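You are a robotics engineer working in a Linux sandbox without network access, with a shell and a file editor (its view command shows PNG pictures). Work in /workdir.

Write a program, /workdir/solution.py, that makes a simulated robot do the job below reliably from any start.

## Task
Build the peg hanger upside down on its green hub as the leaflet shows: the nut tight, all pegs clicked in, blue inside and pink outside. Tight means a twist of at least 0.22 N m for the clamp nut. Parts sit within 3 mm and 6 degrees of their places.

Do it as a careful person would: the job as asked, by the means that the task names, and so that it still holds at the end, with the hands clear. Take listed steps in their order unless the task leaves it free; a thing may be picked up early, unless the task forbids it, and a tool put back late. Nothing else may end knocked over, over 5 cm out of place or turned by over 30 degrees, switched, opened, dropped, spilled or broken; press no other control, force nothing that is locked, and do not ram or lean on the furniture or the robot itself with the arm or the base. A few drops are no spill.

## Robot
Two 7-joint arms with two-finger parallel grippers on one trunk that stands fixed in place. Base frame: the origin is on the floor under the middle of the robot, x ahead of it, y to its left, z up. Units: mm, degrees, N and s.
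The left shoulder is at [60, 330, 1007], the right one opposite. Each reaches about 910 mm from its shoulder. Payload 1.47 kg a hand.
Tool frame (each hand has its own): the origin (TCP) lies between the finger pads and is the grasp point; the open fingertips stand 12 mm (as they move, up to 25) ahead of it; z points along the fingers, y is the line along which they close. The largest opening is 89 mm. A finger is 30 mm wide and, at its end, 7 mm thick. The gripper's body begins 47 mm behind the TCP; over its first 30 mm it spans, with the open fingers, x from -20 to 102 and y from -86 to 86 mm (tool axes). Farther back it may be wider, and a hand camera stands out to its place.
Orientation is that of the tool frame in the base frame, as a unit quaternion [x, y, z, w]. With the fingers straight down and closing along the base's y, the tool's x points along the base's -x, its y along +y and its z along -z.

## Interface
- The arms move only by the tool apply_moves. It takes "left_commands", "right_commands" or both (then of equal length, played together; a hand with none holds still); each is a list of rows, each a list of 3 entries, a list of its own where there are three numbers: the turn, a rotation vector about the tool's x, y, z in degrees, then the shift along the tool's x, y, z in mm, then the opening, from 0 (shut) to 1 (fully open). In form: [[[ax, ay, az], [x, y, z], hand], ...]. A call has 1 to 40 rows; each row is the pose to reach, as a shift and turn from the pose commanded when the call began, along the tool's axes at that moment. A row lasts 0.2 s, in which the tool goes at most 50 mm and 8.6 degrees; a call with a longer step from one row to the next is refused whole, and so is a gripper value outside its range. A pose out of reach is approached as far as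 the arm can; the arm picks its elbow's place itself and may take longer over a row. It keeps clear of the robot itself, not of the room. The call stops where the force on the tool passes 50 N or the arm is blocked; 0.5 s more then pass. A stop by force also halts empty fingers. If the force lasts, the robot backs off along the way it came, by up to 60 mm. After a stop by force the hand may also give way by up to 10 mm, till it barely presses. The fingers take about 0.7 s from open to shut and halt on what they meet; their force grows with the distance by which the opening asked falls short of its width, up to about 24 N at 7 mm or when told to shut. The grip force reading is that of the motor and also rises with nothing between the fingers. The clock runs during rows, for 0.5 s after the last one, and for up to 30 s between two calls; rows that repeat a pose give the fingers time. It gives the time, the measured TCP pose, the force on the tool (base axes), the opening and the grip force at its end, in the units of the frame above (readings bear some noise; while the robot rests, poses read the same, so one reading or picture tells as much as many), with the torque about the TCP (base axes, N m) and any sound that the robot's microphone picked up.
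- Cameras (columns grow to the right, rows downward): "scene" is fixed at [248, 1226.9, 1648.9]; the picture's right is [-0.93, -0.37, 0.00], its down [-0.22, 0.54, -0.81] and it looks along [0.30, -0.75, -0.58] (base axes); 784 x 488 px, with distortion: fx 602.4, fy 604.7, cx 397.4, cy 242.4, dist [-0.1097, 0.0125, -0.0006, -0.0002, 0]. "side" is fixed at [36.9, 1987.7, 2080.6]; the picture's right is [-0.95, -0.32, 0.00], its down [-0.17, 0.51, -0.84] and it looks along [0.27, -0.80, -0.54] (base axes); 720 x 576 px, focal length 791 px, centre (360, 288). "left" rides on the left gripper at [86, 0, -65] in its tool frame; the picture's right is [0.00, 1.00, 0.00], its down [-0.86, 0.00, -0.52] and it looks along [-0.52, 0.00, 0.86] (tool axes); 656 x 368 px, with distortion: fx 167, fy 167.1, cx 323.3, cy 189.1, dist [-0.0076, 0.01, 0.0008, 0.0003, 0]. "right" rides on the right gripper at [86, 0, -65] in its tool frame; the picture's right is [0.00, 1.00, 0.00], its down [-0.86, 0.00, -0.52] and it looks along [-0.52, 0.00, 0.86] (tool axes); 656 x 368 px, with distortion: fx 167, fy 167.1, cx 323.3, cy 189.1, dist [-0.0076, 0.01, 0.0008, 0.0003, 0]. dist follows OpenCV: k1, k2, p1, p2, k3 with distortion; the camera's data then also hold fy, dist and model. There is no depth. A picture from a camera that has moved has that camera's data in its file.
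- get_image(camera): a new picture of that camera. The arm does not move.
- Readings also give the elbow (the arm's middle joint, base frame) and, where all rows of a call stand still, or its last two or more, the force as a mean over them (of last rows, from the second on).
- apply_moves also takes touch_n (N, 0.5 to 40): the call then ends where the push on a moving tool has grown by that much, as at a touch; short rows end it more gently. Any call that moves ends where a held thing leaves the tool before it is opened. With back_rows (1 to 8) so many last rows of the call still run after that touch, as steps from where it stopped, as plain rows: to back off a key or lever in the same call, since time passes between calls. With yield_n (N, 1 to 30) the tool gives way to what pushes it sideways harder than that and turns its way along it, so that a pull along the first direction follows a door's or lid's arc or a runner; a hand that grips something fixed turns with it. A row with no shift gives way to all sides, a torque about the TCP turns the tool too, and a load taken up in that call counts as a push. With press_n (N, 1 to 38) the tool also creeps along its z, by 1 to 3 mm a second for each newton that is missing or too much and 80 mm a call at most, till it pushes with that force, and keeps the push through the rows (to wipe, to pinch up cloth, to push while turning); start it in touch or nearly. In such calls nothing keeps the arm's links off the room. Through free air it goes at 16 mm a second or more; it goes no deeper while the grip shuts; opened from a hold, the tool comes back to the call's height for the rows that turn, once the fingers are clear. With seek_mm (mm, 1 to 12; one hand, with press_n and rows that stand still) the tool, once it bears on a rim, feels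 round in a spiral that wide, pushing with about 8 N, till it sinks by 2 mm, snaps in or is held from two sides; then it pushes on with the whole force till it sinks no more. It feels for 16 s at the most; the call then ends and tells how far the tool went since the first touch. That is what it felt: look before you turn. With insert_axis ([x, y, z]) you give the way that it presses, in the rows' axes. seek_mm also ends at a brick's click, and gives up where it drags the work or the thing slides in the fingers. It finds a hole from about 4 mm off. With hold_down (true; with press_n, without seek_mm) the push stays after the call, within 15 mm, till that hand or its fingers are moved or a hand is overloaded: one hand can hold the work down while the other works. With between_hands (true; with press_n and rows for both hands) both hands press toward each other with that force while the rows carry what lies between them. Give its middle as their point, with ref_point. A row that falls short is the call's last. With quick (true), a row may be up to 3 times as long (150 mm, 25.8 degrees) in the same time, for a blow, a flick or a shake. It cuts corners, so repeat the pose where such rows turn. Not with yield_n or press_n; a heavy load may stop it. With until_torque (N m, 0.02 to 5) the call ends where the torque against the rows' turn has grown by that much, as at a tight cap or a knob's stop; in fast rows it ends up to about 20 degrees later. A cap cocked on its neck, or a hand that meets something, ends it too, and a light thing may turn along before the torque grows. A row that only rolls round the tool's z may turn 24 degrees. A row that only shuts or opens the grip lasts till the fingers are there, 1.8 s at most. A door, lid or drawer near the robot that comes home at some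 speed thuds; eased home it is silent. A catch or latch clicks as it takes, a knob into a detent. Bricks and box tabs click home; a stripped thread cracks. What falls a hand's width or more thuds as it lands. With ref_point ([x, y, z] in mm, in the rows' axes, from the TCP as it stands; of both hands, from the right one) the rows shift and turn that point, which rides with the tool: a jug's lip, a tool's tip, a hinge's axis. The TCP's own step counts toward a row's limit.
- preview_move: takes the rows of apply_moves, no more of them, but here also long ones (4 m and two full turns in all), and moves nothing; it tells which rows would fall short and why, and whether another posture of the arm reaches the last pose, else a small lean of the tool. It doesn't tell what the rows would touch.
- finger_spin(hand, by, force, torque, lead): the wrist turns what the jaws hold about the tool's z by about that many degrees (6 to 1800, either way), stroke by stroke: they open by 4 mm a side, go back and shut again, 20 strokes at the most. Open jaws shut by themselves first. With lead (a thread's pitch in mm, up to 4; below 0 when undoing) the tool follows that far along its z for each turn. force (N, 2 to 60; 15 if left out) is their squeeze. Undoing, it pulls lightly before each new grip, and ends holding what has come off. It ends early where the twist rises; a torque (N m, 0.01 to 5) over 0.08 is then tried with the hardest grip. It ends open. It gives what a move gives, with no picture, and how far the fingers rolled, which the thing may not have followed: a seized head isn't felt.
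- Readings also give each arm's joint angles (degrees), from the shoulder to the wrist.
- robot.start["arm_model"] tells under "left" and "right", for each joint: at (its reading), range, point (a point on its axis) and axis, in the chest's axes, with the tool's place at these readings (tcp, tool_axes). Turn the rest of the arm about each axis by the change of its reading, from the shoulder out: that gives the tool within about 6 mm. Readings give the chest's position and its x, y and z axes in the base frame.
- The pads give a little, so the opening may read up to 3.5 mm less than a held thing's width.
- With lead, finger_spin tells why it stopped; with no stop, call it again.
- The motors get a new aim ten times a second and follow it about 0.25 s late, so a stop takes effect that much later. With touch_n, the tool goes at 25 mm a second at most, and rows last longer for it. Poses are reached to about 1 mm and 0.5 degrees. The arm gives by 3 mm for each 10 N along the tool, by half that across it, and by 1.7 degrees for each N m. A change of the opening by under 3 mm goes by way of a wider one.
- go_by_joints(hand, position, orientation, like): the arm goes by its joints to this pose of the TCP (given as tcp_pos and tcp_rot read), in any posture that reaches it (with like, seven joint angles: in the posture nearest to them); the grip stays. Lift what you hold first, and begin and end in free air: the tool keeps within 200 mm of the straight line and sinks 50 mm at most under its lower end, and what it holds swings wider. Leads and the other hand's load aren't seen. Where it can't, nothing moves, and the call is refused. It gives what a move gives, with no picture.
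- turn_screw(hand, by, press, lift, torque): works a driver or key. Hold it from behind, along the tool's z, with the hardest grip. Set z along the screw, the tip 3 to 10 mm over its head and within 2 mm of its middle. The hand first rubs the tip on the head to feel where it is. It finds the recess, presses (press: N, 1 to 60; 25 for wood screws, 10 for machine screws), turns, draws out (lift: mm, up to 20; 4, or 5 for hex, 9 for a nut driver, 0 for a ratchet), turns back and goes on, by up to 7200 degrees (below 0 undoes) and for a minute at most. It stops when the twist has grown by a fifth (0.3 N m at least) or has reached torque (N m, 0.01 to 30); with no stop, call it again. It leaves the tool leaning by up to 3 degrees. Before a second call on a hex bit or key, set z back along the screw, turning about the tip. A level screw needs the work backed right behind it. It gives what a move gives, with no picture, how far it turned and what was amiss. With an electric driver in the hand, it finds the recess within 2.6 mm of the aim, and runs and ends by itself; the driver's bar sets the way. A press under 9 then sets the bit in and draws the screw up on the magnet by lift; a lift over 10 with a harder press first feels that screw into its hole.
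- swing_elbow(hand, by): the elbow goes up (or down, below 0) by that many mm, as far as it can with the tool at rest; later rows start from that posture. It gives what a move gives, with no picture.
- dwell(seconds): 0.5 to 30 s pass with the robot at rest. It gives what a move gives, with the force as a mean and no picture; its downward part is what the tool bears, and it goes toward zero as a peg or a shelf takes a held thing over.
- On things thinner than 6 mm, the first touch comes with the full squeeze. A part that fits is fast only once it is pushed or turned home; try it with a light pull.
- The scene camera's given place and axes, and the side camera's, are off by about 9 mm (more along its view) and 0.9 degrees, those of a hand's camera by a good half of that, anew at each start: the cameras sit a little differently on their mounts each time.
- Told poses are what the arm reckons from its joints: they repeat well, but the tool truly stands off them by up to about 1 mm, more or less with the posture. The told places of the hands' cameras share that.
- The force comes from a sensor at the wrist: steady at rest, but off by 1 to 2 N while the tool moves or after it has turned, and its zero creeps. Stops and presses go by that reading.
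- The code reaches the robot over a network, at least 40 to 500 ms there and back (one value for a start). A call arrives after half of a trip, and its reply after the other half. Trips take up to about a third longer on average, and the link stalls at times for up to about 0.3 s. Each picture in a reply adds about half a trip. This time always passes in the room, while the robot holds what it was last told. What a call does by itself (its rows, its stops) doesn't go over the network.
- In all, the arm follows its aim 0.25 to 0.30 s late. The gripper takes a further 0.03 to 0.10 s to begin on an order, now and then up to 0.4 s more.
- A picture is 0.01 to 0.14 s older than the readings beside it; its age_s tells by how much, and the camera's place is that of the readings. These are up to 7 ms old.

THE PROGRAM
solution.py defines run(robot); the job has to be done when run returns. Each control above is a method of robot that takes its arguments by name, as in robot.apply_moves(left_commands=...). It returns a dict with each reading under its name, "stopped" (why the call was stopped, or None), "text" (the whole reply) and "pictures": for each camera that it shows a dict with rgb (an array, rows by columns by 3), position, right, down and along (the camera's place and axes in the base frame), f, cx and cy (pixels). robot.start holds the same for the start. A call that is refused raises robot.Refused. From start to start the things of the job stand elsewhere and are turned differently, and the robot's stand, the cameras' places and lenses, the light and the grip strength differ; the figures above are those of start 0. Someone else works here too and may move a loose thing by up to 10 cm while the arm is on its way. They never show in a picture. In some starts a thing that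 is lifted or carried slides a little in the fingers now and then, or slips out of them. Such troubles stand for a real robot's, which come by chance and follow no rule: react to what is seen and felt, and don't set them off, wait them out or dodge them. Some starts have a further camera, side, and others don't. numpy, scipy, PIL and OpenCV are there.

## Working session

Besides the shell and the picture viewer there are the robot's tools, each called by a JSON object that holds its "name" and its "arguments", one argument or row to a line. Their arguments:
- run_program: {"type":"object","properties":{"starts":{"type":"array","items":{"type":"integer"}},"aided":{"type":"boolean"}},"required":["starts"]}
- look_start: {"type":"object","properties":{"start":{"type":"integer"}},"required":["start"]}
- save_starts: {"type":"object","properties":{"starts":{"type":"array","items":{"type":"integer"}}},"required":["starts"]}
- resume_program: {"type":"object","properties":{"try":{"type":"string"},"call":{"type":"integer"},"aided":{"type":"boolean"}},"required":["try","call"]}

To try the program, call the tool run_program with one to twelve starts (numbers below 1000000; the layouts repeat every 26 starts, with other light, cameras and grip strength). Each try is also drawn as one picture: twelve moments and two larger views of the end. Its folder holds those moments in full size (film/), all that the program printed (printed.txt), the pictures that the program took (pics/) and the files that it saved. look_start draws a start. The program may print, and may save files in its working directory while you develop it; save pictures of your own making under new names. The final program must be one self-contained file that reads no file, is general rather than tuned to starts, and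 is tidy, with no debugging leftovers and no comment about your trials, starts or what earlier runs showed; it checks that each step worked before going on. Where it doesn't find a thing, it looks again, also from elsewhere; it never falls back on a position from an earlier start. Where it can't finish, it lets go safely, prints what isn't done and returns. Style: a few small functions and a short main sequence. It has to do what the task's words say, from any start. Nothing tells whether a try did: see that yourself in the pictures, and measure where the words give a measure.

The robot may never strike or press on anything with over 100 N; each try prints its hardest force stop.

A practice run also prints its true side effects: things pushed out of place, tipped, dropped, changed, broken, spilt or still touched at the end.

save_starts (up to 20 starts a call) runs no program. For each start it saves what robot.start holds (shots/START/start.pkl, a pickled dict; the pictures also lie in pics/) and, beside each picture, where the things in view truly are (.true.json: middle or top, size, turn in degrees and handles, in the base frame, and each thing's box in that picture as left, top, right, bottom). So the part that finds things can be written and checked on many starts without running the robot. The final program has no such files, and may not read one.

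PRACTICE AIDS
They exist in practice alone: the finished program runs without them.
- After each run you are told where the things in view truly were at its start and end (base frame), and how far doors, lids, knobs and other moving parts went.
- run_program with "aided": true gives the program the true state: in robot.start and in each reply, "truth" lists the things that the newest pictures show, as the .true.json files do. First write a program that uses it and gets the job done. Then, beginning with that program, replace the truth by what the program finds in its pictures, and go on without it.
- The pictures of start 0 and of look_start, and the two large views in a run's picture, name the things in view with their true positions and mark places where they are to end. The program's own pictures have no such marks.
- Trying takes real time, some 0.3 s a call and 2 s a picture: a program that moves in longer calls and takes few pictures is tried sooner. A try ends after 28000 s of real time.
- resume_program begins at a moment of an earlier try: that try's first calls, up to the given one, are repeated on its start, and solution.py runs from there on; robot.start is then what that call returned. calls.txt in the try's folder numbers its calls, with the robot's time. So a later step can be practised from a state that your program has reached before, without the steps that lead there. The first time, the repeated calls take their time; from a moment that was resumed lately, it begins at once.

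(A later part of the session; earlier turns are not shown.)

```bash
cd /workdir; cat src/g_plan.py
```

```text
# ---------------------------------------------------------------- planning

class Hold:
    """How a part is held that rests in a certain way.

    A grip is a cost and a frame on the part that lies back mm ahead of the TCP. A slant is a cost, a swivel,
    a roll and an opening: the hand comes down turned by so much, and the closing fingers turn the part into
    the grip. The hand takes a last look from hover mm over a pick, and goes straight for clear mm over a goal.
    """

    def __init__(self, rest, grips, slants, width, spread, back=FINGERTIP, hover=28, clear=25):
        self.costs, self.frames = (np.array(column) for column in zip(*sorted(grips, key=lambda grip: grip[0])))
        self.grips, self.slants, self.back, self.rest = self.frames @ shift(z=-back), sorted(slants), back, rest
        self.width, self.opening, self.hover, self.clear, self.spread = width, self.slants[0][3], hover, clear, spread

    def up(self, pose):
        return pose[:3, :3] @ self.rest[2, :3]

    def picks(self, pose, swivel, roll, opening):
        frames = pose @ self.frames
        frames[:, :3, :3] = turn(self.up(pose), swivel)[:3, :3] @ frames[:, :3, :3]
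        return shift(*self.up(pose) * (opening / 2 + 4) * sine(roll)) @ frames @ turn(X, roll) @ shift(z=-self.back)


def both_ways(*angles):
    return sorted({sign * angle for angle in angles for sign in (1, -1)})


def lengthwise(rest, stations, width, swivels=(0, 15, 30)):
    """The hold of a long part that lies on the table; stations are costs and places along it, from its middle."""
    grips = [(cost + abs(tilt) / 8 + 2 * (side == 0),
              inv(rest) @ flat(x, 0, 2.5 + 15 * sine(tilt), side) @ shift(13 * np.sign(tilt) * sine(tilt)) @ pointing(0, tilt))
             for cost, x in stations for side in (0, 180) for tilt in both_ways(0, 12, 24, 36) + [48, 58]]
    slants = [(abs(swivel) / 4 + abs(roll) / 2, swivel, roll, {0: 28, 15: 36, 30: 48, 45: 64}[abs(swivel)])
              for swivel in both_ways(*swivels) for roll in both_ways(0, 5, 10)]
    return Hold(rest, grips, slants, width, (4 * (rest[2, 2] > 0.9), 3, 0, 0, 0, 2))


def nut_hold(rest, height, width):
    grips = [(tilt / 4, inv(rest) @ shift(z=height + 15 * sine(tilt)) @ pointing(0, tilt)) for tilt in range(0, 51, 10)]
    slants = [(abs(swivel) / 90, swivel, 0, width + 13) for swivel in range(-180, 180, 15)]
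    return Hold(rest, grips, slants, width, (4, 4, 0, 0, 0, 0), hover=32, clear=17)


def peg_holds(upright, *others):
    grips = [(abs(z - 54) / 5 + abs(tilt) / 8, shift(z=z) @ pointing(side, tilt))
             for z in (47, 54, 62, 72) for side in (0, 180) for tilt in both_ways(0, 8, 16, 24, 32) + [40, 48]]
    slants = [(abs(swivel) / 4, swivel, 0, 26 + abs(swivel) // 5) for swivel in both_ways(0, 15, 30)]
    stations = [(1, -22), (0, -14), (30, -2), (30, 12), (30, 26)]
    return [Hold(upright, grips, slants, 12, (0.25, 1, 0, 0, 0, 0), back=0, hover=60, clear=55)] + [
        lengthwise(rest, stations, width) for rest, width in zip(others, (13, 13, 17, 17))]


# One hold for each way of resting. Only an upright one sets a part in its place; from the others it changes hands.
HOLDS = {"arm": [lengthwise(RESTS["arm"][0], [(abs(x - 52) / 20 + max(x - 102, 0) / 4, x - 66.5) for x in [*range(2, 133, 10), 137, 142]], 18, (0, 15, 30, 45))] +
                [lengthwise(rest, [(abs(abs(x) - 45) / 10, x) for x in range(-65, 66, 10)], width)
                 for rest, width in zip(RESTS["arm"][1:], (13, 13, 18))],
         "nut": [nut_hold(RESTS["nut"][0], 6.5, 33), nut_hold(RESTS["nut"][1], 12, 72)],
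         **{colour: peg_holds(*RESTS[colour]) for colour in SOCKETS}}
RISE, HAND_OVER, SET_ASIDE = 80, 20, 40
EXITS = [(np.zeros(2), 0)] + [(way * ring(heading)[:2], yaw) for yaw in (0, 25, -25, 50, -50)
                              for way in range(20, 121, 20) for heading in range(0, 360, 30)]

# A goal is a place on a host part: its pose in the host's frame, and the (cost, yaw) turns that it allows.
Goal = namedtuple("Goal", "host offset turns")
Pick = namedtuple("Pick", "cost hand part hold grip opening route")


def way_out(hand, part, lifted, grip, body, tops, floor):
    """The hand's route from just over a pick to free air; a part that lies under the jig is drawn out sideways."""
    shape, tip = SHAPES[part.kind][::3], shift(*apply(lifted, FINGERTIP * Z))
    for way, yaw in EXITS:
        out = shift(*way) @ about(tip, turn(Z, yaw)) @ lifted
        if tops.room(out @ inv(grip), shape) > 0:
            line = lifted @ screw(np.linspace(0, unscrew(inv(lifted) @ out), 14))
            if not way.any() or (floor.room(line[3:] @ inv(grip), shape) > 0 and all(tops.room(pose, body) > 1.5 for pose in line[::-1])
                                 and hand.reaches(line, RISE - 15).all()):
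                return [lifted, out, shift(z=RISE - 15) @ out]


def pick_options(bench, part, skipped=None):
    """The cheapest way to take a part up, for each hand and grip that has one."""
    hold, tops, floor, found = HOLDS[part.kind][part.rest()], bench.heights(part, skipped), bench.heights(part, skipped, under=45), {}
    up = hold.up(part.pose)
    descent = np.array([shift(*up * way) for way in np.linspace(0, hold.hover, 1 if up[2] > 0.999 else 4)])
    for hand, (cost, swivel, roll, opening) in itertools.product(bench.hands, hold.slants):
        todo = np.array([i for i in range(len(hold.grips)) if (hand, i) not in found], int)
        if len(hold.grips) - len(todo) > 40:
            continue
        picks = hold.picks(part.pose, swivel, roll, opening)
        for i in todo[hand.reaches(picks[todo], RISE)]:
            if tops.room(descent @ picks[i], gripper(opening)) < 1:
                continue
            if swivel and part.kind == "arm":
                swept = about(shift(*place(part.pose @ hold.frames[i])), turn(up, np.linspace(0, 0.9 * swivel, 7))) @ part.pose
                if floor.room(swept, SHAPES["arm"]) < -1:
                    continue
            route = way_out(hand, part, shift(*15 * up) @ picks[i], hold.grips[i], gripper(opening), tops, floor)
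            if route:
                found[hand, i] = Pick(cost + hold.costs[i], hand, part, hold, hold.grips[i], opening, np.array([picks[i], *route]))
    return found


def place_options(bench, name, goal, skipped=None):
    """The cheapest turn of a goal, as (cost, offset), for each hand and grip that can put a part there."""
    hold, tops, found = HOLDS[name][0], bench.heights(skipped), {}
    usable = np.arange(1 if name == "nut" else len(hold.grips))
    for hand, (cost, yaw) in itertools.product(bench.hands, sorted(goal.turns)):
        todo = np.array([i for i in usable if (hand, i) not in found], int)
        tools = goal.host.pose @ goal.offset @ turn(Z, yaw) @ hold.grips
        for i in todo[hand.reaches(tools[todo], hold.clear)]:
            if tops.room(tools[i], gripper(hold.opening)) > -2:
                found[hand, i] = cost, goal.offset @ turn(Z, yaw)
    return found


def cheapest(picks, places):
    """The cheapest (cost, pick, offset) that takes a part to a goal; offset is None if it has to be set aside first."""
    ways, takers = [(pick.cost + SET_ASIDE, pick, None) for pick in picks.values()], {hand: way for (hand, _), way in places.items()}
    for key, pick in picks.items():
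        if pick.part.rest():
            ways += [(pick.cost + HAND_OVER, pick, way[1]) for hand, way in takers.items() if hand is not pick.hand and pick.cost < 30]
        elif key in places:
            ways.append((pick.cost + places[key][0], pick, places[key][1]))
    return min(ways, key=lambda way: way[0], default=(1000, None, None))


def next_move(bench, name, picks, goals):
    """Shares the goals out among the loose parts, and gives the pick, the goal and the offset to begin with."""
    parts, places = list(picks), [place_options(bench, name, goal) for goal in goals]
    ways = [[cheapest(picks[part], options) for options in places] for part in parts]
    costs = np.reshape([[way[0] for way in row] for row in ways], (len(parts), len(goals)))
    pairs = [(i, j) for i, j in zip(*linear_sum_assignment(costs ** 1.5)) if ways[i][j][1]]
    if not pairs:
        raise Trouble(f"no {NAMES[name]} is found within reach")
    i, j = min(pairs, key=lambda pair: apart(parts[pair[0]].pose @ MIDDLES[name], bench.hub.pose) if name == "arm" else -costs[pair])
    return ways[i][j][1], goals[j], ways[i][j][2]


def pushes(part):
    """Pushes on a lying part, each as a point on its axis, a way, and the pose in which that should leave the part."""
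    middle, half = part.pose @ MIDDLES[part.kind], {"arm": 76, "nut": 0}.get(part.kind, 40)
    for station, heading, length in itertools.product(both_ways(0, 0.6 * half, 0.95 * half), range(0, 360, 45), (20, 40, 70)):
        point, way = apply(middle, station * X), length * ring(bearing(middle[:3, 0]) + heading)
        along, across, _ = length * ring(heading) * station / (station ** 2 + half ** 2 / 3 + 1)
        if heading % 180 or not station:
            yield point, way, shift(*point + way) @ turn(Z, np.degrees(np.arctan2(across, 1 + along))) @ shift(*-point) @ part.pose


def push_route(bench, tops, own, point, way):
    """A hand and its route for a push with shut fingers: in along their length, and then the way itself."""
    def is_free(start, end):
        return not any(tops.hits(apply(pose, body)).any() for pose in np.linspace(end, start, 9))

    body, ahead, backs = gripper(0), ring(bearing(way)), np.arange(0, 120, 2)
    for tilt, yaw in itertools.product((0, 15, 30, -30, 45, 55, 63), sorted(range(0, 360, 15), key=lambda yaw: -sine(yaw))):
        tool = flat(*point[:2], max(point[2] - 8, bench.table + 3), bearing(way) + yaw) @ pointing(0, tilt) @ shift(15 * np.sign(tilt), 0, -FINGERTIP)
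        touching = (own.over(apply(tool, body[body[:, 2] > -16]) - backs[:, None, None] * ahead) < 1.5).any(1)
        start = shift(*-ahead * backs[touching].max(initial=0)) @ tool
        for back, hand in itertools.product((30, 60, 100, 150) if is_free(start, shift(*way + 6 * ahead) @ start) else (), bench.hands):
            route = np.array([start @ shift(z=-back), start, shift(*way + 6 * ahead) @ start])
            if min(tops.room(route[0], body), own.room(route[0], body)) > 3 and is_free(*route[:2]) and hand.reaches(route, 40).all():
                return hand, route


def best_push(bench, part):
    """A push into the open, as a hand, its route and the part's pose after it; if possible one that frees the part at once."""
    def helps(pose):
        return (crowding(pose) < 0.96 * crowding(part.pose) and max(rubs(pose), rubs((pose + part.pose) / 2)) <= rubs(part.pose) + 0.05
                and bench.from_edge(apply(pose, shape)).min() > 15 and bench.is_open(apply(pose, shape)).all())

    tops, own, shape = bench.heights(part), Heights(part.points(), bench.table - 9), SHAPES[part.kind][::3]
    tall = ndimage.gaussian_filter(np.float32(tops.tops > bench.table + 45), 25)
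    crowding = lambda pose: np.quantile(tall[tops.cells(apply(pose, shape))], 0.2)
    rubs = lambda pose: tops.hits(apply(shift(z=2) @ pose, shape)).mean()
    routes = ((push_route(bench, tops, own, point, way), pose)
              for point, way, pose in sorted(pushes(part), key=lambda push: crowding(push[2])) if helps(pose))
    found = itertools.islice(((*route, pose) for route, pose in routes if route), 8)
    return max(found, key=lambda push: min(len(pick_options(bench, Part(part.kind, push[2]), part)), 20), default=None)


def resting_places(bench, hand):
    """Stacks of poses at which the held part could rest: empty holes of the rack for an upright peg, else the table."""
    if hand.hold is HOLDS[hand.held.kind][0] and hand.held.kind in SOCKETS:
        return [hole @ turn(Z, both_ways(0, 30, 150) + [180]) for hole in bench.holes
                if all(apart(hole, part.pose) > 10 for part in bench.parts if part is not hand.held)]
    spots = plane(place(bench.hub.pose)[:2], (200, 500), bench.table, 40).reshape(-1, 3)
    spots = spots[bench.from_edge(spots) > np.ptp(SHAPES[hand.held.kind], axis=0).max() / 2 + 30]
    return [shift(*spot) @ turn(Z, np.arange(0, 360, 20)) @ hand.hold.rest
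            for spot in sorted(spots, key=lambda spot: spot[0] + 0.5 * abs(spot[1] - hand.pose[1, 3] / 2))]


def free_spot(bench, hand, goals):
    """A pose at which the held part can be put down, and best be taken on to one of the goals."""
    part, tops = hand.held, bench.heights(hand.held)
    margin, lift = (20, 2) if hand.hold.back else (0, STEM + 1)
    around = np.array([shift(*margin * ring(heading)[:2], lift) for heading in range(0, 360, 60)])
    places, found = [place_options(bench, part.kind, goal, part) for goal in goals], []
    for poses in resting_places(bench, hand):
        for pose in poses[hand.reaches(poses @ hand.grip, RISE)]:
            if (tops.room(around @ pose, SHAPES[part.kind]) > 0
                    and tops.room(shift(z=1 - lift) @ around @ pose @ hand.grip, gripper(hand.hold.opening)) > 0):
                picks = pick_options(bench, Part(part.kind, pose), part)
                found.append((min((cheapest(picks, options)[0] for options in places), default=0), pose))
                break
        if found and (found[-1][0] % HAND_OVER < 5 and found[-1][0] < SET_ASIDE or len(found) > 20):
            break
    return min(found, key=lambda way: way[0], default=(0, None))[1]


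def clearings(bench):
    """Places on the table between the arms, first the open ones, where a part that falls is easy to take up."""
    spots = plane((530, 30), (150, 450), bench.table, 60).reshape(-1, 3)
    room = np.minimum(KDTree(bench.fixed[:, :2]).query(spots[:, :2])[0], bench.from_edge(spots) - 40)
    return spots[np.argsort(abs(spots[:, 1]) / 20 - np.minimum(room, 110))]


def meeting_place(bench, giver, taker, grip):
    """A pose of the held part in free air at which the hands come to it from either side, as much from above as can be."""
    tops, across = bench.heights(giver.held), np.eye(4)
    across[:3, :3] = Rotation.align_vectors([giver.side * Y], [grip[:3, 2] - giver.grip[:3, 2]])[0].as_matrix()
    turns = turn(Z, [0, 25, -25])[:, None] @ turn(Y, np.arange(0, 360, 20)) @ across @ shift(*-place(grip + giver.grip) / 2)
    turns = sorted(turns.reshape(-1, 4, 4), key=lambda pose: (pose @ (grip + giver.grip))[2, 2].round(1))[:30]
    for spot, z in itertools.product(clearings(bench), (120, 190, 260)):
        poses = shift(*spot + z * Z) @ turns
        for hand, tool in ((giver, giver.grip), (taker, grip)):
            poses = poses[hand.reaches(poses @ tool) & hand.reaches(poses @ tool @ shift(z=-120))]
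        for pose in poses:
            if tops.room(pose @ giver.grip, giver.body()) > 30 and tops.room(pose @ grip, gripper(50)) > 30:
                return pose


def taking_over(bench, giver, goal):
    """The cheapest pick by which the other hand can take the held part on to a goal, and the goal's offset for it."""
    part, hold = giver.held, HOLDS[giver.held.kind][0]
    others, body = KDTree(apply(giver.grip, gripper(round(giver.width) + 12))), gripper(hold.opening)
    places = place_options(bench, part.kind, goal, part)
    for (taker, i), (_, offset) in sorted(places.items(), key=lambda way: way[1][0] + hold.costs[way[0][1]]):
        descent = np.array([shift(z=way) for way in (0, hold.hover / 2, hold.hover)]) @ hold.grips[i]
        if taker is not giver and all((others.query(apply(tool, body), distance_upper_bound=30)[0] > 4.5 - 0.08 * np.minimum(body[:, 2], 0)).all()
                                      for tool in descent):
            pose = meeting_place(bench, giver, taker, hold.grips[i])
            if pose is not None:
                return Pick(0, taker, part, hold, hold.grips[i], hold.opening, pose @ descent), offset
    return None, None
```

```bash
cd /workdir; cat src/h_steps.py; cat tmp/spy.py tmp/drop.py
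```

```text
# ---------------------------------------------------------------- steps

TIGHT, PITCH, HUB_PLAY = 0.3, 1.25, 1.0


def close_on(pick, seen):
    """Comes down on a part that was just seen and shuts the fingers on it; gives the pick's route, moved with the part."""
    hand, part, hold = pick.hand, pick.part, pick.hold
    route, part.pose = seen @ inv(part.pose) @ pick.route, seen
    hand.move(shift(*hold.up(seen) * (hold.hover - 8)) @ route[0], route[0], step=4, touch_n=5)
    if np.linalg.norm(place(hand.pose) - place(route[0])) > 4:
        raise Trouble("the fingers met something on their way down")
    hand.move(opening=0)
    if abs(hand.width - hold.width) > (6 if part.kind in SOCKETS else 3.5):
        hand.move(opening=min(max(pick.opening, hand.width + 10), 89))
        raise Trouble(f"the fingers didn't get hold of the {part.name}")
    hand.held, hand.hold, hand.grip = part, hold, pick.grip @ screw(unscrew(inv(route[0]) @ hand.pose) * [1, 0, 1, 0, 1, 0])
    return route


def take(bench, pick):
    """Takes a last look at a part, grasps it and lifts it into free air."""
    hand, part, hold = pick.hand, pick.part, pick.hold
    hover = shift(*hold.up(part.pose) * hold.hover) @ pick.route[0]
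    bench.travel(hand, shift(z=RISE - hold.hover) @ hover, hover, opening=pick.opening)
    seen, met = best_fit([bench.hide(hand.picture(), part)], [part.pose], (SOLIDS if part.rest() else PIECES)[part.kind],
                         hold.spread, part.pose @ inv(hold.rest))
    note("last look", part.kind, unscrew(inv(part.pose) @ seen), met, part=seen, kind=part.kind)
    if not is_there(part, met):
        raise Trouble(f"the {part.name} isn't where it was")
    route = close_on(pick, seen)
    if part.kind in SOCKETS and part.rest():
        # The width tells better than a picture whether a peg lies flat or on its edge.
        hand.hold = min(HOLDS[part.kind][1:], key=lambda other: (abs(other.width - hand.width), other is not hold))
        hand.grip = inv(hand.hold.rest) @ hold.rest @ hand.grip
    if hand.move(*route[1:], step=10):
        raise Trouble(f"the {part.name} caught on something")


def let_go(hand):
    hand.held = None
    hand.move(opening=hand.hold.opening)
    hand.move(shift(z=hand.hold.clear) @ hand.pose, step=15)


def meet(bench, holder, other, pose, tool, opening):
    """Takes the held part to a pose, and the other hand from behind to a pose of its tool near by."""
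    bench.travel(holder, pose @ holder.grip)
    bench.swing(other, tool @ shift(z=-90))
    other.move(tool @ shift(z=-90), tool, opening=opening, step=15)


def look_in_hand(bench, hand):
    """Shows the held part to the other hand's camera, and measures how it has slid or swung between the pads."""
    part, other = hand.held, bench.other(hand)
    watching = hand.grip @ shift(z=25) @ turn(X, 90 * hand.side) @ shift(z=-125)
    pose = meeting_place(bench, hand, other, watching)
    if pose is None:
        return
    meet(bench, hand, other, pose, pose @ watching, 89)
    picture, pads = other.picture().without(apply(hand.pose, gripper(round(hand.width)))), hand.pose @ shift(z=15)
    slides = grid(range(-21, 22, 3), [0], range(-21, 22, 3), [0], range(-70, 71, 4), [0]).reshape(-1, 6)
    poses = about(pads, screw(slides)) @ part.pose
    rgb = picture.sample(apply(poses, SHAPES[part.kind][::5]))
    cover = ((2 * share(COLOURS[part.kind], rgb) - 1) * (rgb.max(-1) > 1)).mean(1) - abs(slides).sum(1) / 1000
    seen, met = best_fit([picture], [poses[cover.argmax()], part.pose], ALL_PIECES[part.kind], (3, 0, 3, 0, 3, 0), pads)
    note("shown", slides[cover.argmax()], round(cover.max(), 2), unscrew(inv(pads) @ seen @ inv(part.pose) @ pads), met, place(hand.pose), part=seen, kind=part.kind)
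    if met.max() > 0.2:
        hand.grip, part.pose = inv(seen) @ hand.pose, seen


def hand_over(bench, giver, goal):
    """Passes the held part to the other hand, if that can take it upright; gives the hand that has it and the goal's offset."""
    look_in_hand(bench, giver)
    pick, offset = taking_over(bench, giver, goal)
    if not pick:
        return giver, None
    taker, part, meeting = pick.hand, pick.part, pick.route[0] @ inv(pick.grip)
    meet(bench, giver, taker, meeting, pick.route[-1], pick.opening)
    note("taking over", "taker", place(pick.grip), pick.grip[:3, 2], "giver", place(giver.grip), giver.grip[:3, 2])
    seen, part.pose = part.pose, meeting
    try:
        close_on(pick, seen)
        giver.held = None
        giver.move(opening=min(giver.width + 12, 89))
    finally:
        free = taker if giver.held else giver
        free.move(free.pose @ shift(z=-120), step=15)
    return taker, offset


def check_grip(bench, hand, picture):
    """Measures anew how an arm that is held upright sits between the pads."""
    part, pads = hand.held, hand.pose @ shift(z=15)
    if hand.hold is HOLDS["arm"][0]:
        guesses = [part.pose @ shift(way) for way in (0, -6, 6)] + list(about(pads, turn(Y, both_ways(5, 10, 15))) @ part.pose)
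        seen, met = best_fit([bench.hide(picture, part)], guesses, PIECES["arm"], (3, 1, 1, 0, 1, 1), pads)
        note("in hand", unscrew(inv(pads) @ seen @ inv(part.pose) @ pads), met, part=seen, kind="arm")
        if np.sort(met[1:])[-2] > 0.6:
            hand.grip, part.pose = inv(seen) @ hand.pose, seen
    else:
        note("in hand", part.kind, part=part.pose, kind=part.kind)


def sight(bench, hand, tool, target):
    """The nearest pose over the tool's goal from which the camera sees past the fingers to a target."""
    def lean(points):
        return bearing((points - place(CAMERA))[..., [2, 0]] * [1, -1])

    tops, body = bench.heights(hand.held), hand.body()
    for up, back in sorted(itertools.product((25, 40, 55, 90), range(0, 61, 10)), key=sum):
        poses = np.array([shift(*-way * ring(bearing(tool[:3, 0]))[:2], up) @ tool for way in (back, 0)])
        if (lean(apply(inv(poses[0]), target)) < lean(body[body[:, 2] > -46]).min() - 5
                and hand.reaches(poses).all() and tops.room(poses, body) > 3):
            return poses
    return [shift(z=hand.hold.clear) @ tool] * 2


def aim_at_hub(bench, hand, goal, offset):
    """Brings the held part just over its goal and measures both; gives the tool's pose that would seat it."""
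    tool = goal.host.pose @ offset @ hand.grip
    bench.travel(hand, shift(z=hand.hold.clear) @ tool, shift(z=min(hand.hold.clear, 20)) @ tool)
    picture = hand.picture()
    check_grip(bench, hand, picture)
    hub, met = measure([bench.hide(picture, goal.host)], goal.host.pose, PIECES["hub"], (0.7, 0.7, 0, 0, 0, 0))
    note("host", unscrew(inv(goal.host.pose) @ hub), met)
    return hub @ offset @ hand.grip


def aim_at_socket(bench, hand, goal, offset):
    """Measures a socket from close by and brings the held peg over it; gives the tool's pose that would seat it."""
    socket = goal.host.pose @ goal.offset
    look, above = sight(bench, hand, goal.host.pose @ offset @ hand.grip, apply(socket, STEM * Z))
    bench.travel(hand, look)
    picture = hand.picture()
    check_grip(bench, hand, picture)
    seen, met = best_fit([bench.hide(picture, goal.host)], [socket @ shift(y=way) for way in (0, 3, -3, 6, -6)], PIECES["socket"], (2, 2, 0, 0, 0, 0))
    note("socket", unscrew(inv(socket) @ seen), met, place(look) - place(goal.host.pose @ offset @ hand.grip))
    if met[0] > 0.5:
        goal.host.pose = seen @ inv(goal.offset)
    tool = goal.host.pose @ offset @ hand.grip
    hand.move(above, shift(z=15) @ tool, step=10)
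    return tool


def over(hand, tool):
    return hand.pose[2, 3] - tool[2, 3]


def seat_arm(bench, hand, goal, offset):
    """Lowers the arm's root hole onto its pin."""
    tool = aim_at_hub(bench, hand, goal, offset)
    hand.move(shift(z=14) @ tool, shift(z=-1) @ tool, step=2, touch_n=3)
    if over(hand, tool) > 2.5:
        hand.press(3, seek_mm=3)
    if over(hand, tool) > 5.5:
        return False
    hand.move(tool, step=1, touch_n=8)
    return True


def seat_nut(bench, hand, goal, offset):
    """Sets the nut on the stud and screws it down till it is tight."""
    tool = aim_at_hub(bench, hand, goal, offset)
    hand.move(shift(z=14) @ tool, tool, step=2, touch_n=3)
    if over(hand, tool) > 10.5:
        hand.press(3, seek_mm=3)
    if over(hand, tool) > 10.5:
        return False
    nut, hand.held, way, stopped = hand.held, None, over(hand, tool), None
    while way > -8 and not stopped:
        if hand.width > hand.hold.width + 8:
            hand.move(shift(*place(tool) + max(way, 1) * Z - place(hand.pose)) @ hand.pose, opening=hand.width, step=2, touch_n=3)
        reply = hand.robot.finger_spin(hand=hand.name, by=720, force=20, torque=TIGHT, lead=PITCH)
        stopped, way = hand.read(reply), way - PITCH * reply["fingers rolled"] / 360
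    if way > 3 or "rose to the torque" not in hand.text:
        raise Trouble("the nut doesn't come down tight")
    hand.held = nut
    return True


def seat_peg(bench, hand, goal, offset):
    """Pushes the peg into its socket till it clicks."""
    tool, hand.sound = aim_at_socket(bench, hand, goal, offset), None
    hand.move(shift(z=11) @ tool, shift(z=-5) @ tool, step=1, touch_n=5)
    if hand.sound != "snap" and over(hand, tool) > 4:
        hand.press(4, seek_mm=4)
    for force in (7, 12):
        if hand.sound != "snap" and over(hand, tool) < 4:
            hand.press(force, rest=5)
    return hand.sound == "snap"


SEAT = {"arm": seat_arm, "nut": seat_nut, "blue": seat_peg, "pink": seat_peg}


def set_aside(bench, hand, goals=()):
    """Puts the held part down, an upright peg into the rack, where it can be taken with a better grip."""
    part, spot = hand.held, free_spot(bench, hand, goals)
    if spot is None:
        raise Trouble(f"there is no room to put the {part.name} down")
    bench.travel(hand, shift(z=RISE) @ spot @ hand.grip)
    hand.move(shift(z=20) @ spot @ hand.grip, step=5, touch_n=8)
    check_grip(bench, hand, hand.picture())
    tool = spot @ hand.grip
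    hand.move(shift(z=13) @ tool, shift(z=-6) @ tool, step=2, touch_n=3)
    if not hand.hold.back and over(hand, tool) > 4:
        hand.press(3, seek_mm=5)
    part.pose = spot
    let_go(hand)


def sits(bench, part, pictures):
    """Measures a mounted part, which may have turned a little with the hub; tells whether it is in its place."""
    if part.kind == "nut":
        return from_above(pictures, apply(part.pose, place(SPOKES @ shift(28, 0, 4))), "green").mean() > 0.4
    guesses = about(bench.hub.pose, turn(Z, [0, 2.5, -2.5])) @ part.pose
    spread = (1, 1, 1, 0, 0, 1) if part.kind == "arm" else (1, 1, 0, 0, 0, 0)
    seen, met = best_fit([bench.hide(picture, part) for picture in pictures], guesses, PIECES[part.kind], spread)
    note("sits", part.kind, len(pictures), unscrew(inv(part.pose) @ seen), met, part=seen, kind=part.kind)
    if not is_there(part, met) or seen[2, 3] > part.pose[2, 3] + 3.5 or apart(seen, part.pose) > (4 if part.kind == "arm" else 9):
        return False
    if part.kind == "arm":
        part.pose = shift(z=part.pose[2, 3] - seen[2, 3]) @ seen
    return True


def inspect(bench, parts):
    """Looks at mounted parts from several sides; those that aren't in their places count as loose again."""
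    for views in CHECK_VIEWS:
        pictures = [bench.view(bench.nearest(bench.hub), place(bench.hub.pose), *view) for view in views]
        parts = [part for part in parts if not sits(bench, part, pictures)]
        if not parts:
            return
    for part in parts:
        part.mounted = False
    raise Trouble(f"a {parts[0].name} isn't in its place")


def deliver(bench, hand, goal, offset):
    """Seats the held part at its goal, lets go and looks whether it sits there; a peg that pops out counts as loose."""
    part, hand.sound = hand.held, None
    for attempt in range(3):
        if attempt:
            look_in_hand(bench, hand)
        if SEAT[part.kind](bench, hand, goal, offset):
            part.pose = goal.host.pose @ offset
            let_go(hand)
            part.mounted = hand.sound != "pop"
            return sits(bench, part, [hand.picture()]) or inspect(bench, [part])
        hand.move(shift(z=20) @ hand.pose, step=10)
    raise Trouble(f"the {part.name} doesn't go into its place")


def empty_hands(bench):
    for hand in bench.hands:
        if hand.held:
            try:
                look_in_hand(bench, hand)
                set_aside(bench, hand)
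            except Trouble as trouble:
                print(f"While putting a part down: {trouble}.")


def press_home(bench, peg):
    """Presses with shut fingertips on a peg that stands in its socket unclicked."""
    top, tops = apply(peg.pose, 80 * Z), bench.heights(peg)
    for yaw, tilt, hand in itertools.product((0, 90, 180, 270), (0, 20, 40), bench.hands):
        tool = flat(*top, bearing(top - hand.shoulder) + yaw) @ pointing(0, tilt) @ shift(15 * (tilt > 0), 0, -FINGERTIP)
        if hand.reaches(tool, 25)[0] and tops.room(tool, gripper(0)) > 2:
            bench.travel(hand, shift(z=25) @ tool, opening=0)
            hand.move(shift(z=8) @ tool, shift(z=-3) @ tool, step=1, touch_n=5)
            hand.press(10, rest=5)
            note("pressed home", over(hand, tool), hand.sound)
            hand.move(shift(z=25) @ tool, step=15)
            peg.mounted = True
            return inspect(bench, [peg])
    raise Trouble(f"the {peg.name} can't be pressed home")


def nudge(bench, part, hand, route, pose):
    """Pushes a part that the fingers can't get round into the open, and finds it again."""
    note("NUDGE", part.kind, part.middle(), place(pose @ MIDDLES[part.kind]), hand.name, route[1][:3, 2], place(route[0]), place(route[1]), place(route[2]))
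    hand.move(opening=0)
    bench.travel(hand, shift(z=40) @ route[0], route[0])
    if not hand.move(route[1], step=5, touch_n=4):
        hand.move(route[2], step=5, touch_n=10)
        hand.move(route[1], step=10)
    hand.move(route[0], step=10)
    part.pose = pose
    bench.parts.remove(part)
    if not bench.look_closer(part, []):
        raise Trouble(f"the {part.name} isn't where it was pushed")


def move_on(bench, name, goals):
    """Takes one part to one of the goals, or at least to where it is easier to take."""
    for part, goal in itertools.product(bench.loose(name), goals):
        if name in SOCKETS and part.off(goal.host.pose @ goal.offset) < 6:
            return press_home(bench, part)
    picks = {part: pick_options(bench, part) for part in bench.loose(name)}
    for part in picks:
        push = not picks[part] and (part.rest() or name not in SOCKETS) and best_push(bench, part)
        if push:
            return nudge(bench, part, *push)
    pick, goal, offset = next_move(bench, name, picks, goals)
    note("PLAN", name, pick=pick, goal=None if offset is None else goal.host.pose @ offset)
    hand = pick.hand
    take(bench, pick)
    if offset is not None and hand.hold is not HOLDS[name][0]:
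        hand, offset = hand_over(bench, hand, goal)
    if offset is None:
        return set_aside(bench, hand, goals)
    deliver(bench, hand, goal, offset)


def mount(bench, name, goals):
    """Fills all the goals with loose parts of one kind; gives up after some tries in a row that fill none."""
    history = []
    while len(history) < 30:
        mounted = [part for part in bench.parts if part.mounted and part.kind == name]
        vacant = [goal for goal in goals if all(apart(part.pose, goal.host.pose @ goal.offset) > 20 for part in mounted)]
        history.append(len(vacant))
        if history[-9:] == [len(vacant)] * 9:
            break
        try:
            if not vacant:
                return inspect(bench, mounted)
            move_on(bench, name, vacant)
        except Trouble as trouble:
            print(f"Looking again: {trouble}.")
            note("TROUBLE", trouble)
            empty_hands(bench)
            bench.survey()
            note("survey", parts=bench.parts)
    raise Trouble(f"a {NAMES[name]} couldn't be fitted")


def straighten(bench, arm, pin):
    """Takes an arm to either end of the hub's play in the jig and back to the middle, which leaves it straight."""
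    hold, options = HOLDS["arm"][0], place_options(bench, "arm", pin, arm)
    if not options:
        raise Trouble("an arm can't be reached to set it straight")
    hand, i = min(options, key=lambda key: hold.costs[key[1]] + abs(hold.frames[key[1], 0, 3] - 102) / 2)
    hand.hold, tool = hold, bench.hub.pose @ pin.offset @ hold.grips[i]
    note("straighten", hand.name, place(hold.frames[i]), tool[:3, 2])
    bench.travel(hand, shift(z=hold.clear) @ tool, opening=44)
    if not hand.move(tool, step=4, touch_n=5):
        hand.move(opening=0)
        hand.move(*about(bench.hub.pose, turn(Z, [HUB_PLAY, -HUB_PLAY, 0])) @ tool, step=1, rest=2)
        arm.pose = bench.hub.pose @ pin.offset
    let_go(hand)


def align(bench, arms, pins):
    """Sets straight the arms that the nut has dragged askew."""
    pairs = [(arm, min(pins, key=lambda pin: arm.off(bench.hub.pose @ pin.offset))) for arm in arms]
    for _ in range(3):
        pictures = [bench.view(bench.nearest(bench.hub), place(bench.hub.pose), *view) for view in CHECK_VIEWS[0]]
        skewed = [(arm, pin) for arm, pin in pairs if sits(bench, arm, pictures) and arm.off(bench.hub.pose @ pin.offset) > 2.5]
        note("skew", np.array([arm.off(bench.hub.pose @ pin.offset) for arm, pin in pairs]))
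        if not skewed:
            return
        for arm, pin in skewed:
            straighten(bench, arm, pin)


def build(bench):
    bench.survey(bench.find_hub())
    note("survey", unscrew(bench.hub.pose), [hand.mount for hand in bench.hands], parts=bench.parts)
    pins = [Goal(bench.hub, spoke @ shift(PIN_RADIUS), [(0, 0)]) for spoke in SPOKES]
    mount(bench, "arm", pins)
    arms = [part for part in bench.parts if part.mounted]
    mount(bench, "nut", [Goal(bench.hub, shift(z=ARM_TOP), [(abs(yaw) / 90, yaw) for yaw in range(-180, 180, 15)])])
    turns = [(abs(yaw) / 3, yaw + side) for yaw in both_ways(0, 20, 45, 70) for side in (0, 180)]
    for colour, along in SOCKETS.items():
        align(bench, arms, pins)
        mount(bench, colour, [Goal(arm, shift(along, 0, BOSS_TOP - STEM), turns) for arm in arms])


def run(robot):
    bench = Bench(robot)
    try:
        build(bench)
        print("The peg hanger is built.")
    except (Trouble, robot.Refused) as trouble:
        missing = {name: count - sum(part.mounted and part.kind == name for part in bench.parts) for name, count in COUNTS.items()}
        print(f"Stopped: {trouble}. Not fitted:", ", ".join(f"{count} x {NAMES[name]}" for name, count in missing.items() if count))
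        empty_hands(bench)
    bench.park(*bench.hands)

import pickle, time as _time, traceback
np.set_printoptions(suppress=True, precision=1, linewidth=200)
class Spy:
    """dev only: logs every call"""
    KNOWN = ('t:', 'left_', 'right_', 'chest', 'left joints', 'right joints')
    def __init__(s, robot):
        s.robot, s.start, s.n, s.out, s.pics, s.Refused = robot, robot.start, 0, open('trace.txt', 'w'), [], robot.Refused
        s.clock = _time.process_time(); s.truth = None; s.states = []; s.last = robot.start
    def note(s, *a): print('   #', *a, file=s.out, flush=True)
    def __getattr__(s, name):
        def call(**k):
            cpu = _time.process_time() - s.clock
            hand = k.get('hand') or k.get('camera') or ('left' if 'left_commands' in k else 'right')
            rows = k.get(hand + '_commands')
            opts = {a: np.round(b, 2).tolist() for a, b in k.items() if a not in ('hand', 'camera', 'orientation', 'like', 'insert_axis', 'position') and 'commands' not in a}
            try: r = getattr(s.robot, name)(**k)
            except Exception as e:
                print('REFUSED', name, hand, k.get('position'), opts, e, file=s.out, flush=True); raise
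            s.n += 1
            if name == 'get_image':
                s.truth = r.get('truth')
                s.pics.append(dict(n=s.n, hand=hand, pic=r['pictures'][hand], truth=r.get('truth'), state=_state()))
                print(s.n, 'pic', hand, len(s.pics) - 1, f'cpu {cpu:.1f}' if cpu > 1 else '', file=s.out, flush=True)
            else:
                extra = [l.split('; the commanded')[0].replace('the force on the tool changed by as much as was asked', 'TOUCH')[:200] for l in r['text'].split('\n') if not l.startswith(s.KNOWN)]
                if name == 'go_by_joints':
                    dj = np.array(r[hand + '_joint angles']) - k['like']
                    if abs(dj).max() > 4: extra.append(f'JOINTS {dj.round().tolist()}')
                print(s.n, r.get('t'), name[:5], hand[0], f'{len(rows)}r' if rows else '', opts or '', r.get(hand + '_tcp_pos'), 'F', r.get(hand + '_ft_force'), 'w', r.get(hand + '_grip_width'), extra or '', f'cpu {cpu:.1f}' if cpu > 1 else '', file=s.out, flush=True)
            s.clock = _time.process_time()
            return r
        return call
BENCH = []
_init = Bench.__init__
def _init2(s, robot): _init(s, robot); BENCH.append(s)
Bench.__init__ = _init2
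def _state():
    if not BENCH: return None
    b = BENCH[0]
    return dict(hub=b.hub and b.hub.pose, table=b.table, parts=[(p.kind, p.pose.copy(), p.mounted) for p in b.parts],
                hands=[dict(pose=h.pose, width=h.width, mount=h.mount, balance=h.balance, grip=h.grip, held=b.parts.index(h.held) if h.held in b.parts else None) for h in b.hands])
def _err(pose, kind):
    if not SPY.truth: return ''
    name, c = {'arm': ('hanger arm', (66.5, 0, 7)), 'nut': ('clamp nut', (0, 0, 11))}.get(kind, ('swivel peg', (0, 0, 40.3)))
    c = apply(pose, c); th = [t for t in SPY.truth if t['name'] == name]
    if not th: return 'no truth'
    t = min(th, key=lambda t: np.linalg.norm(c - t['centre']))
    return f"ERR {c - t['centre']} yaw {(bearing(pose[:3, 0]) - t.get('yaw', 0) + 180) % 360 - 180:.1f} tilt {t.get('tilt')}"
def note(*a, part=None, kind=None, pick=None, goal=None, parts=None):
    a = [np.round(x, 2).tolist() if isinstance(x, np.ndarray) else x for x in a]
    if part is not None: a.append(_err(part, kind))
    if pick is not None:
        k = pick.hold; g = k.rest @ pick.grip; f = pick.grip @ shift(z=k.back); a += ['rest', pick.part.rest(), 'cost', round(pick.cost)]
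        a += [pick.hand.name, 'at', place(pick.part.pose), 'grip', place(f), 'tilt', round(np.degrees(np.arcsin(g[0, 2]))), 'side', int(g[0, 0] < 0) * 180, 'slant', unscrew(pick.route[0] @ inv(pick.part.pose @ pick.grip))[3:], 'exit', place(pick.route[2]) - place(pick.route[1]), 'goal', None if goal is None else np.r_[place(goal), bearing(goal[:3, 0])]]
    if parts is not None: a += ['\n     ' + '; '.join(f"{p.kind} {p.middle()[:2].round().astype(int).tolist()}" for p in parts if not p.mounted)]
    if a[0] == "survey": import resource; a.insert(1, f"{resource.getrusage(0).ru_maxrss // 1000} MB")
    SPY.note(*a)
def final_check():
    b = BENCH[0]
    if not SPY.truth or not b.hub: return
    hand = b.hands[1]
    b.view(hand, place(b.hub.pose), 0, 330, 0); T = SPY.truth; b.park(hand)
    hub = [t for t in T if "hub" in t["name"]]; c = np.array(hub[0]["centre"] if hub else place(b.hub.pose)); yaw = hub[0]["yaw"] + 90 if hub else 0
    rel = lambda t: np.array(t["centre"]) - c
    ang = lambda t: round((bearing(rel(t)) + 36) % 72 - 36, 1)
    pegs = [t for t in T if "peg" in t["name"] and abs(t["centre"][2] - 839.5) < 1.1]
    print("END hub", yaw if hub else None, "arms", sum("arm" in t["name"] and t["centre"][2] == 801 for t in T), "nut", [t["centre"][2] for t in T if "nut" in t["name"]], "pegs", len(pegs), "outer", [float(ang(t)) for t in pegs if np.hypot(*rel(t)[:2]) > 130], "tilt", max([t["tilt"] for t in pegs], default=0))
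_run = run
def run(robot):
    global SPY
    SPY = Spy(robot)
    try:
        _run(SPY)
        final_check()
    except Exception: SPY.note(traceback.format_exc()); raise
    finally:
        if BENCH: pickle.dump(dict(fixed=BENCH[0].fixed.astype(np.float32), tall=getattr(BENCH[0], 'tall', None), outline=BENCH[0].outline), open('fixed.pkl', 'wb'))
        pickle.dump(SPY.pics, open('pics.pkl', 'wb'))

# dev only: lets carried parts fall now and then, as real slips do
DROPS = dict(arm=0.3, nut=0.3, blue=0.2, pink=0.2)
_take, _hswing = take, Hand.swing
def _rng():
    if not hasattr(SPY, "_r") or callable(SPY._r):
        SPY.__dict__["_r"] = np.random.default_rng(int(abs(SPY.start["left_tcp_pos"][0] * 10 + SPY.start["right_tcp_pos"][1] * 1000) + SPY.start["pictures"]["left"]["f"] * 100))
    return SPY._r
def _fall(hand, ahead, step):
    note("DROP", hand.held.kind, place(hand.pose))
    hand.held = None
    hand.move(ahead, opening=hand.width + 25, step=step)
    hand.move(opening=0)
    raise Trouble("a part slipped out of the fingers")
def take(bench, pick):
    hand, rng = pick.hand, _rng()
    hand.fall_after = None
    if rng.random() < DROPS[pick.part.kind] and SPY.__dict__.get("falls", 0) < 3:
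        SPY.__dict__["falls"] = SPY.__dict__.get("falls", 0) + 1
        if rng.random() < (0.15 if pick.part.kind in SOCKETS else 0.5):
            route = pick.route.copy()
            route[-1] = shift(z=-rng.uniform(0, 55)) @ route[-1]
            _take(bench, pick._replace(route=route))
            _fall(hand, shift(z=20) @ hand.pose, 10)
        _take(bench, pick)
        hand.fall_after = rng.uniform(0, 230)
    else:
        _take(bench, pick)
def _swing(hand, goal):
    if hand.held and getattr(hand, "fall_after", None) is not None:
        way = np.linspace(hand.joints, goal, 50); poses = hand.forward(way)[0]
        run = np.r_[0, np.cumsum(np.linalg.norm(np.diff(place(poses), axis=0), axis=1))]
        k = int(np.clip(np.searchsorted(run, hand.fall_after), 1, 42)); hand.fall_after = None
        _hswing(hand, way[k])
        _fall(hand, poses[min(k + 5, 49)], 30)
    return _hswing(hand, goal)
Hand.swing = _swing
```

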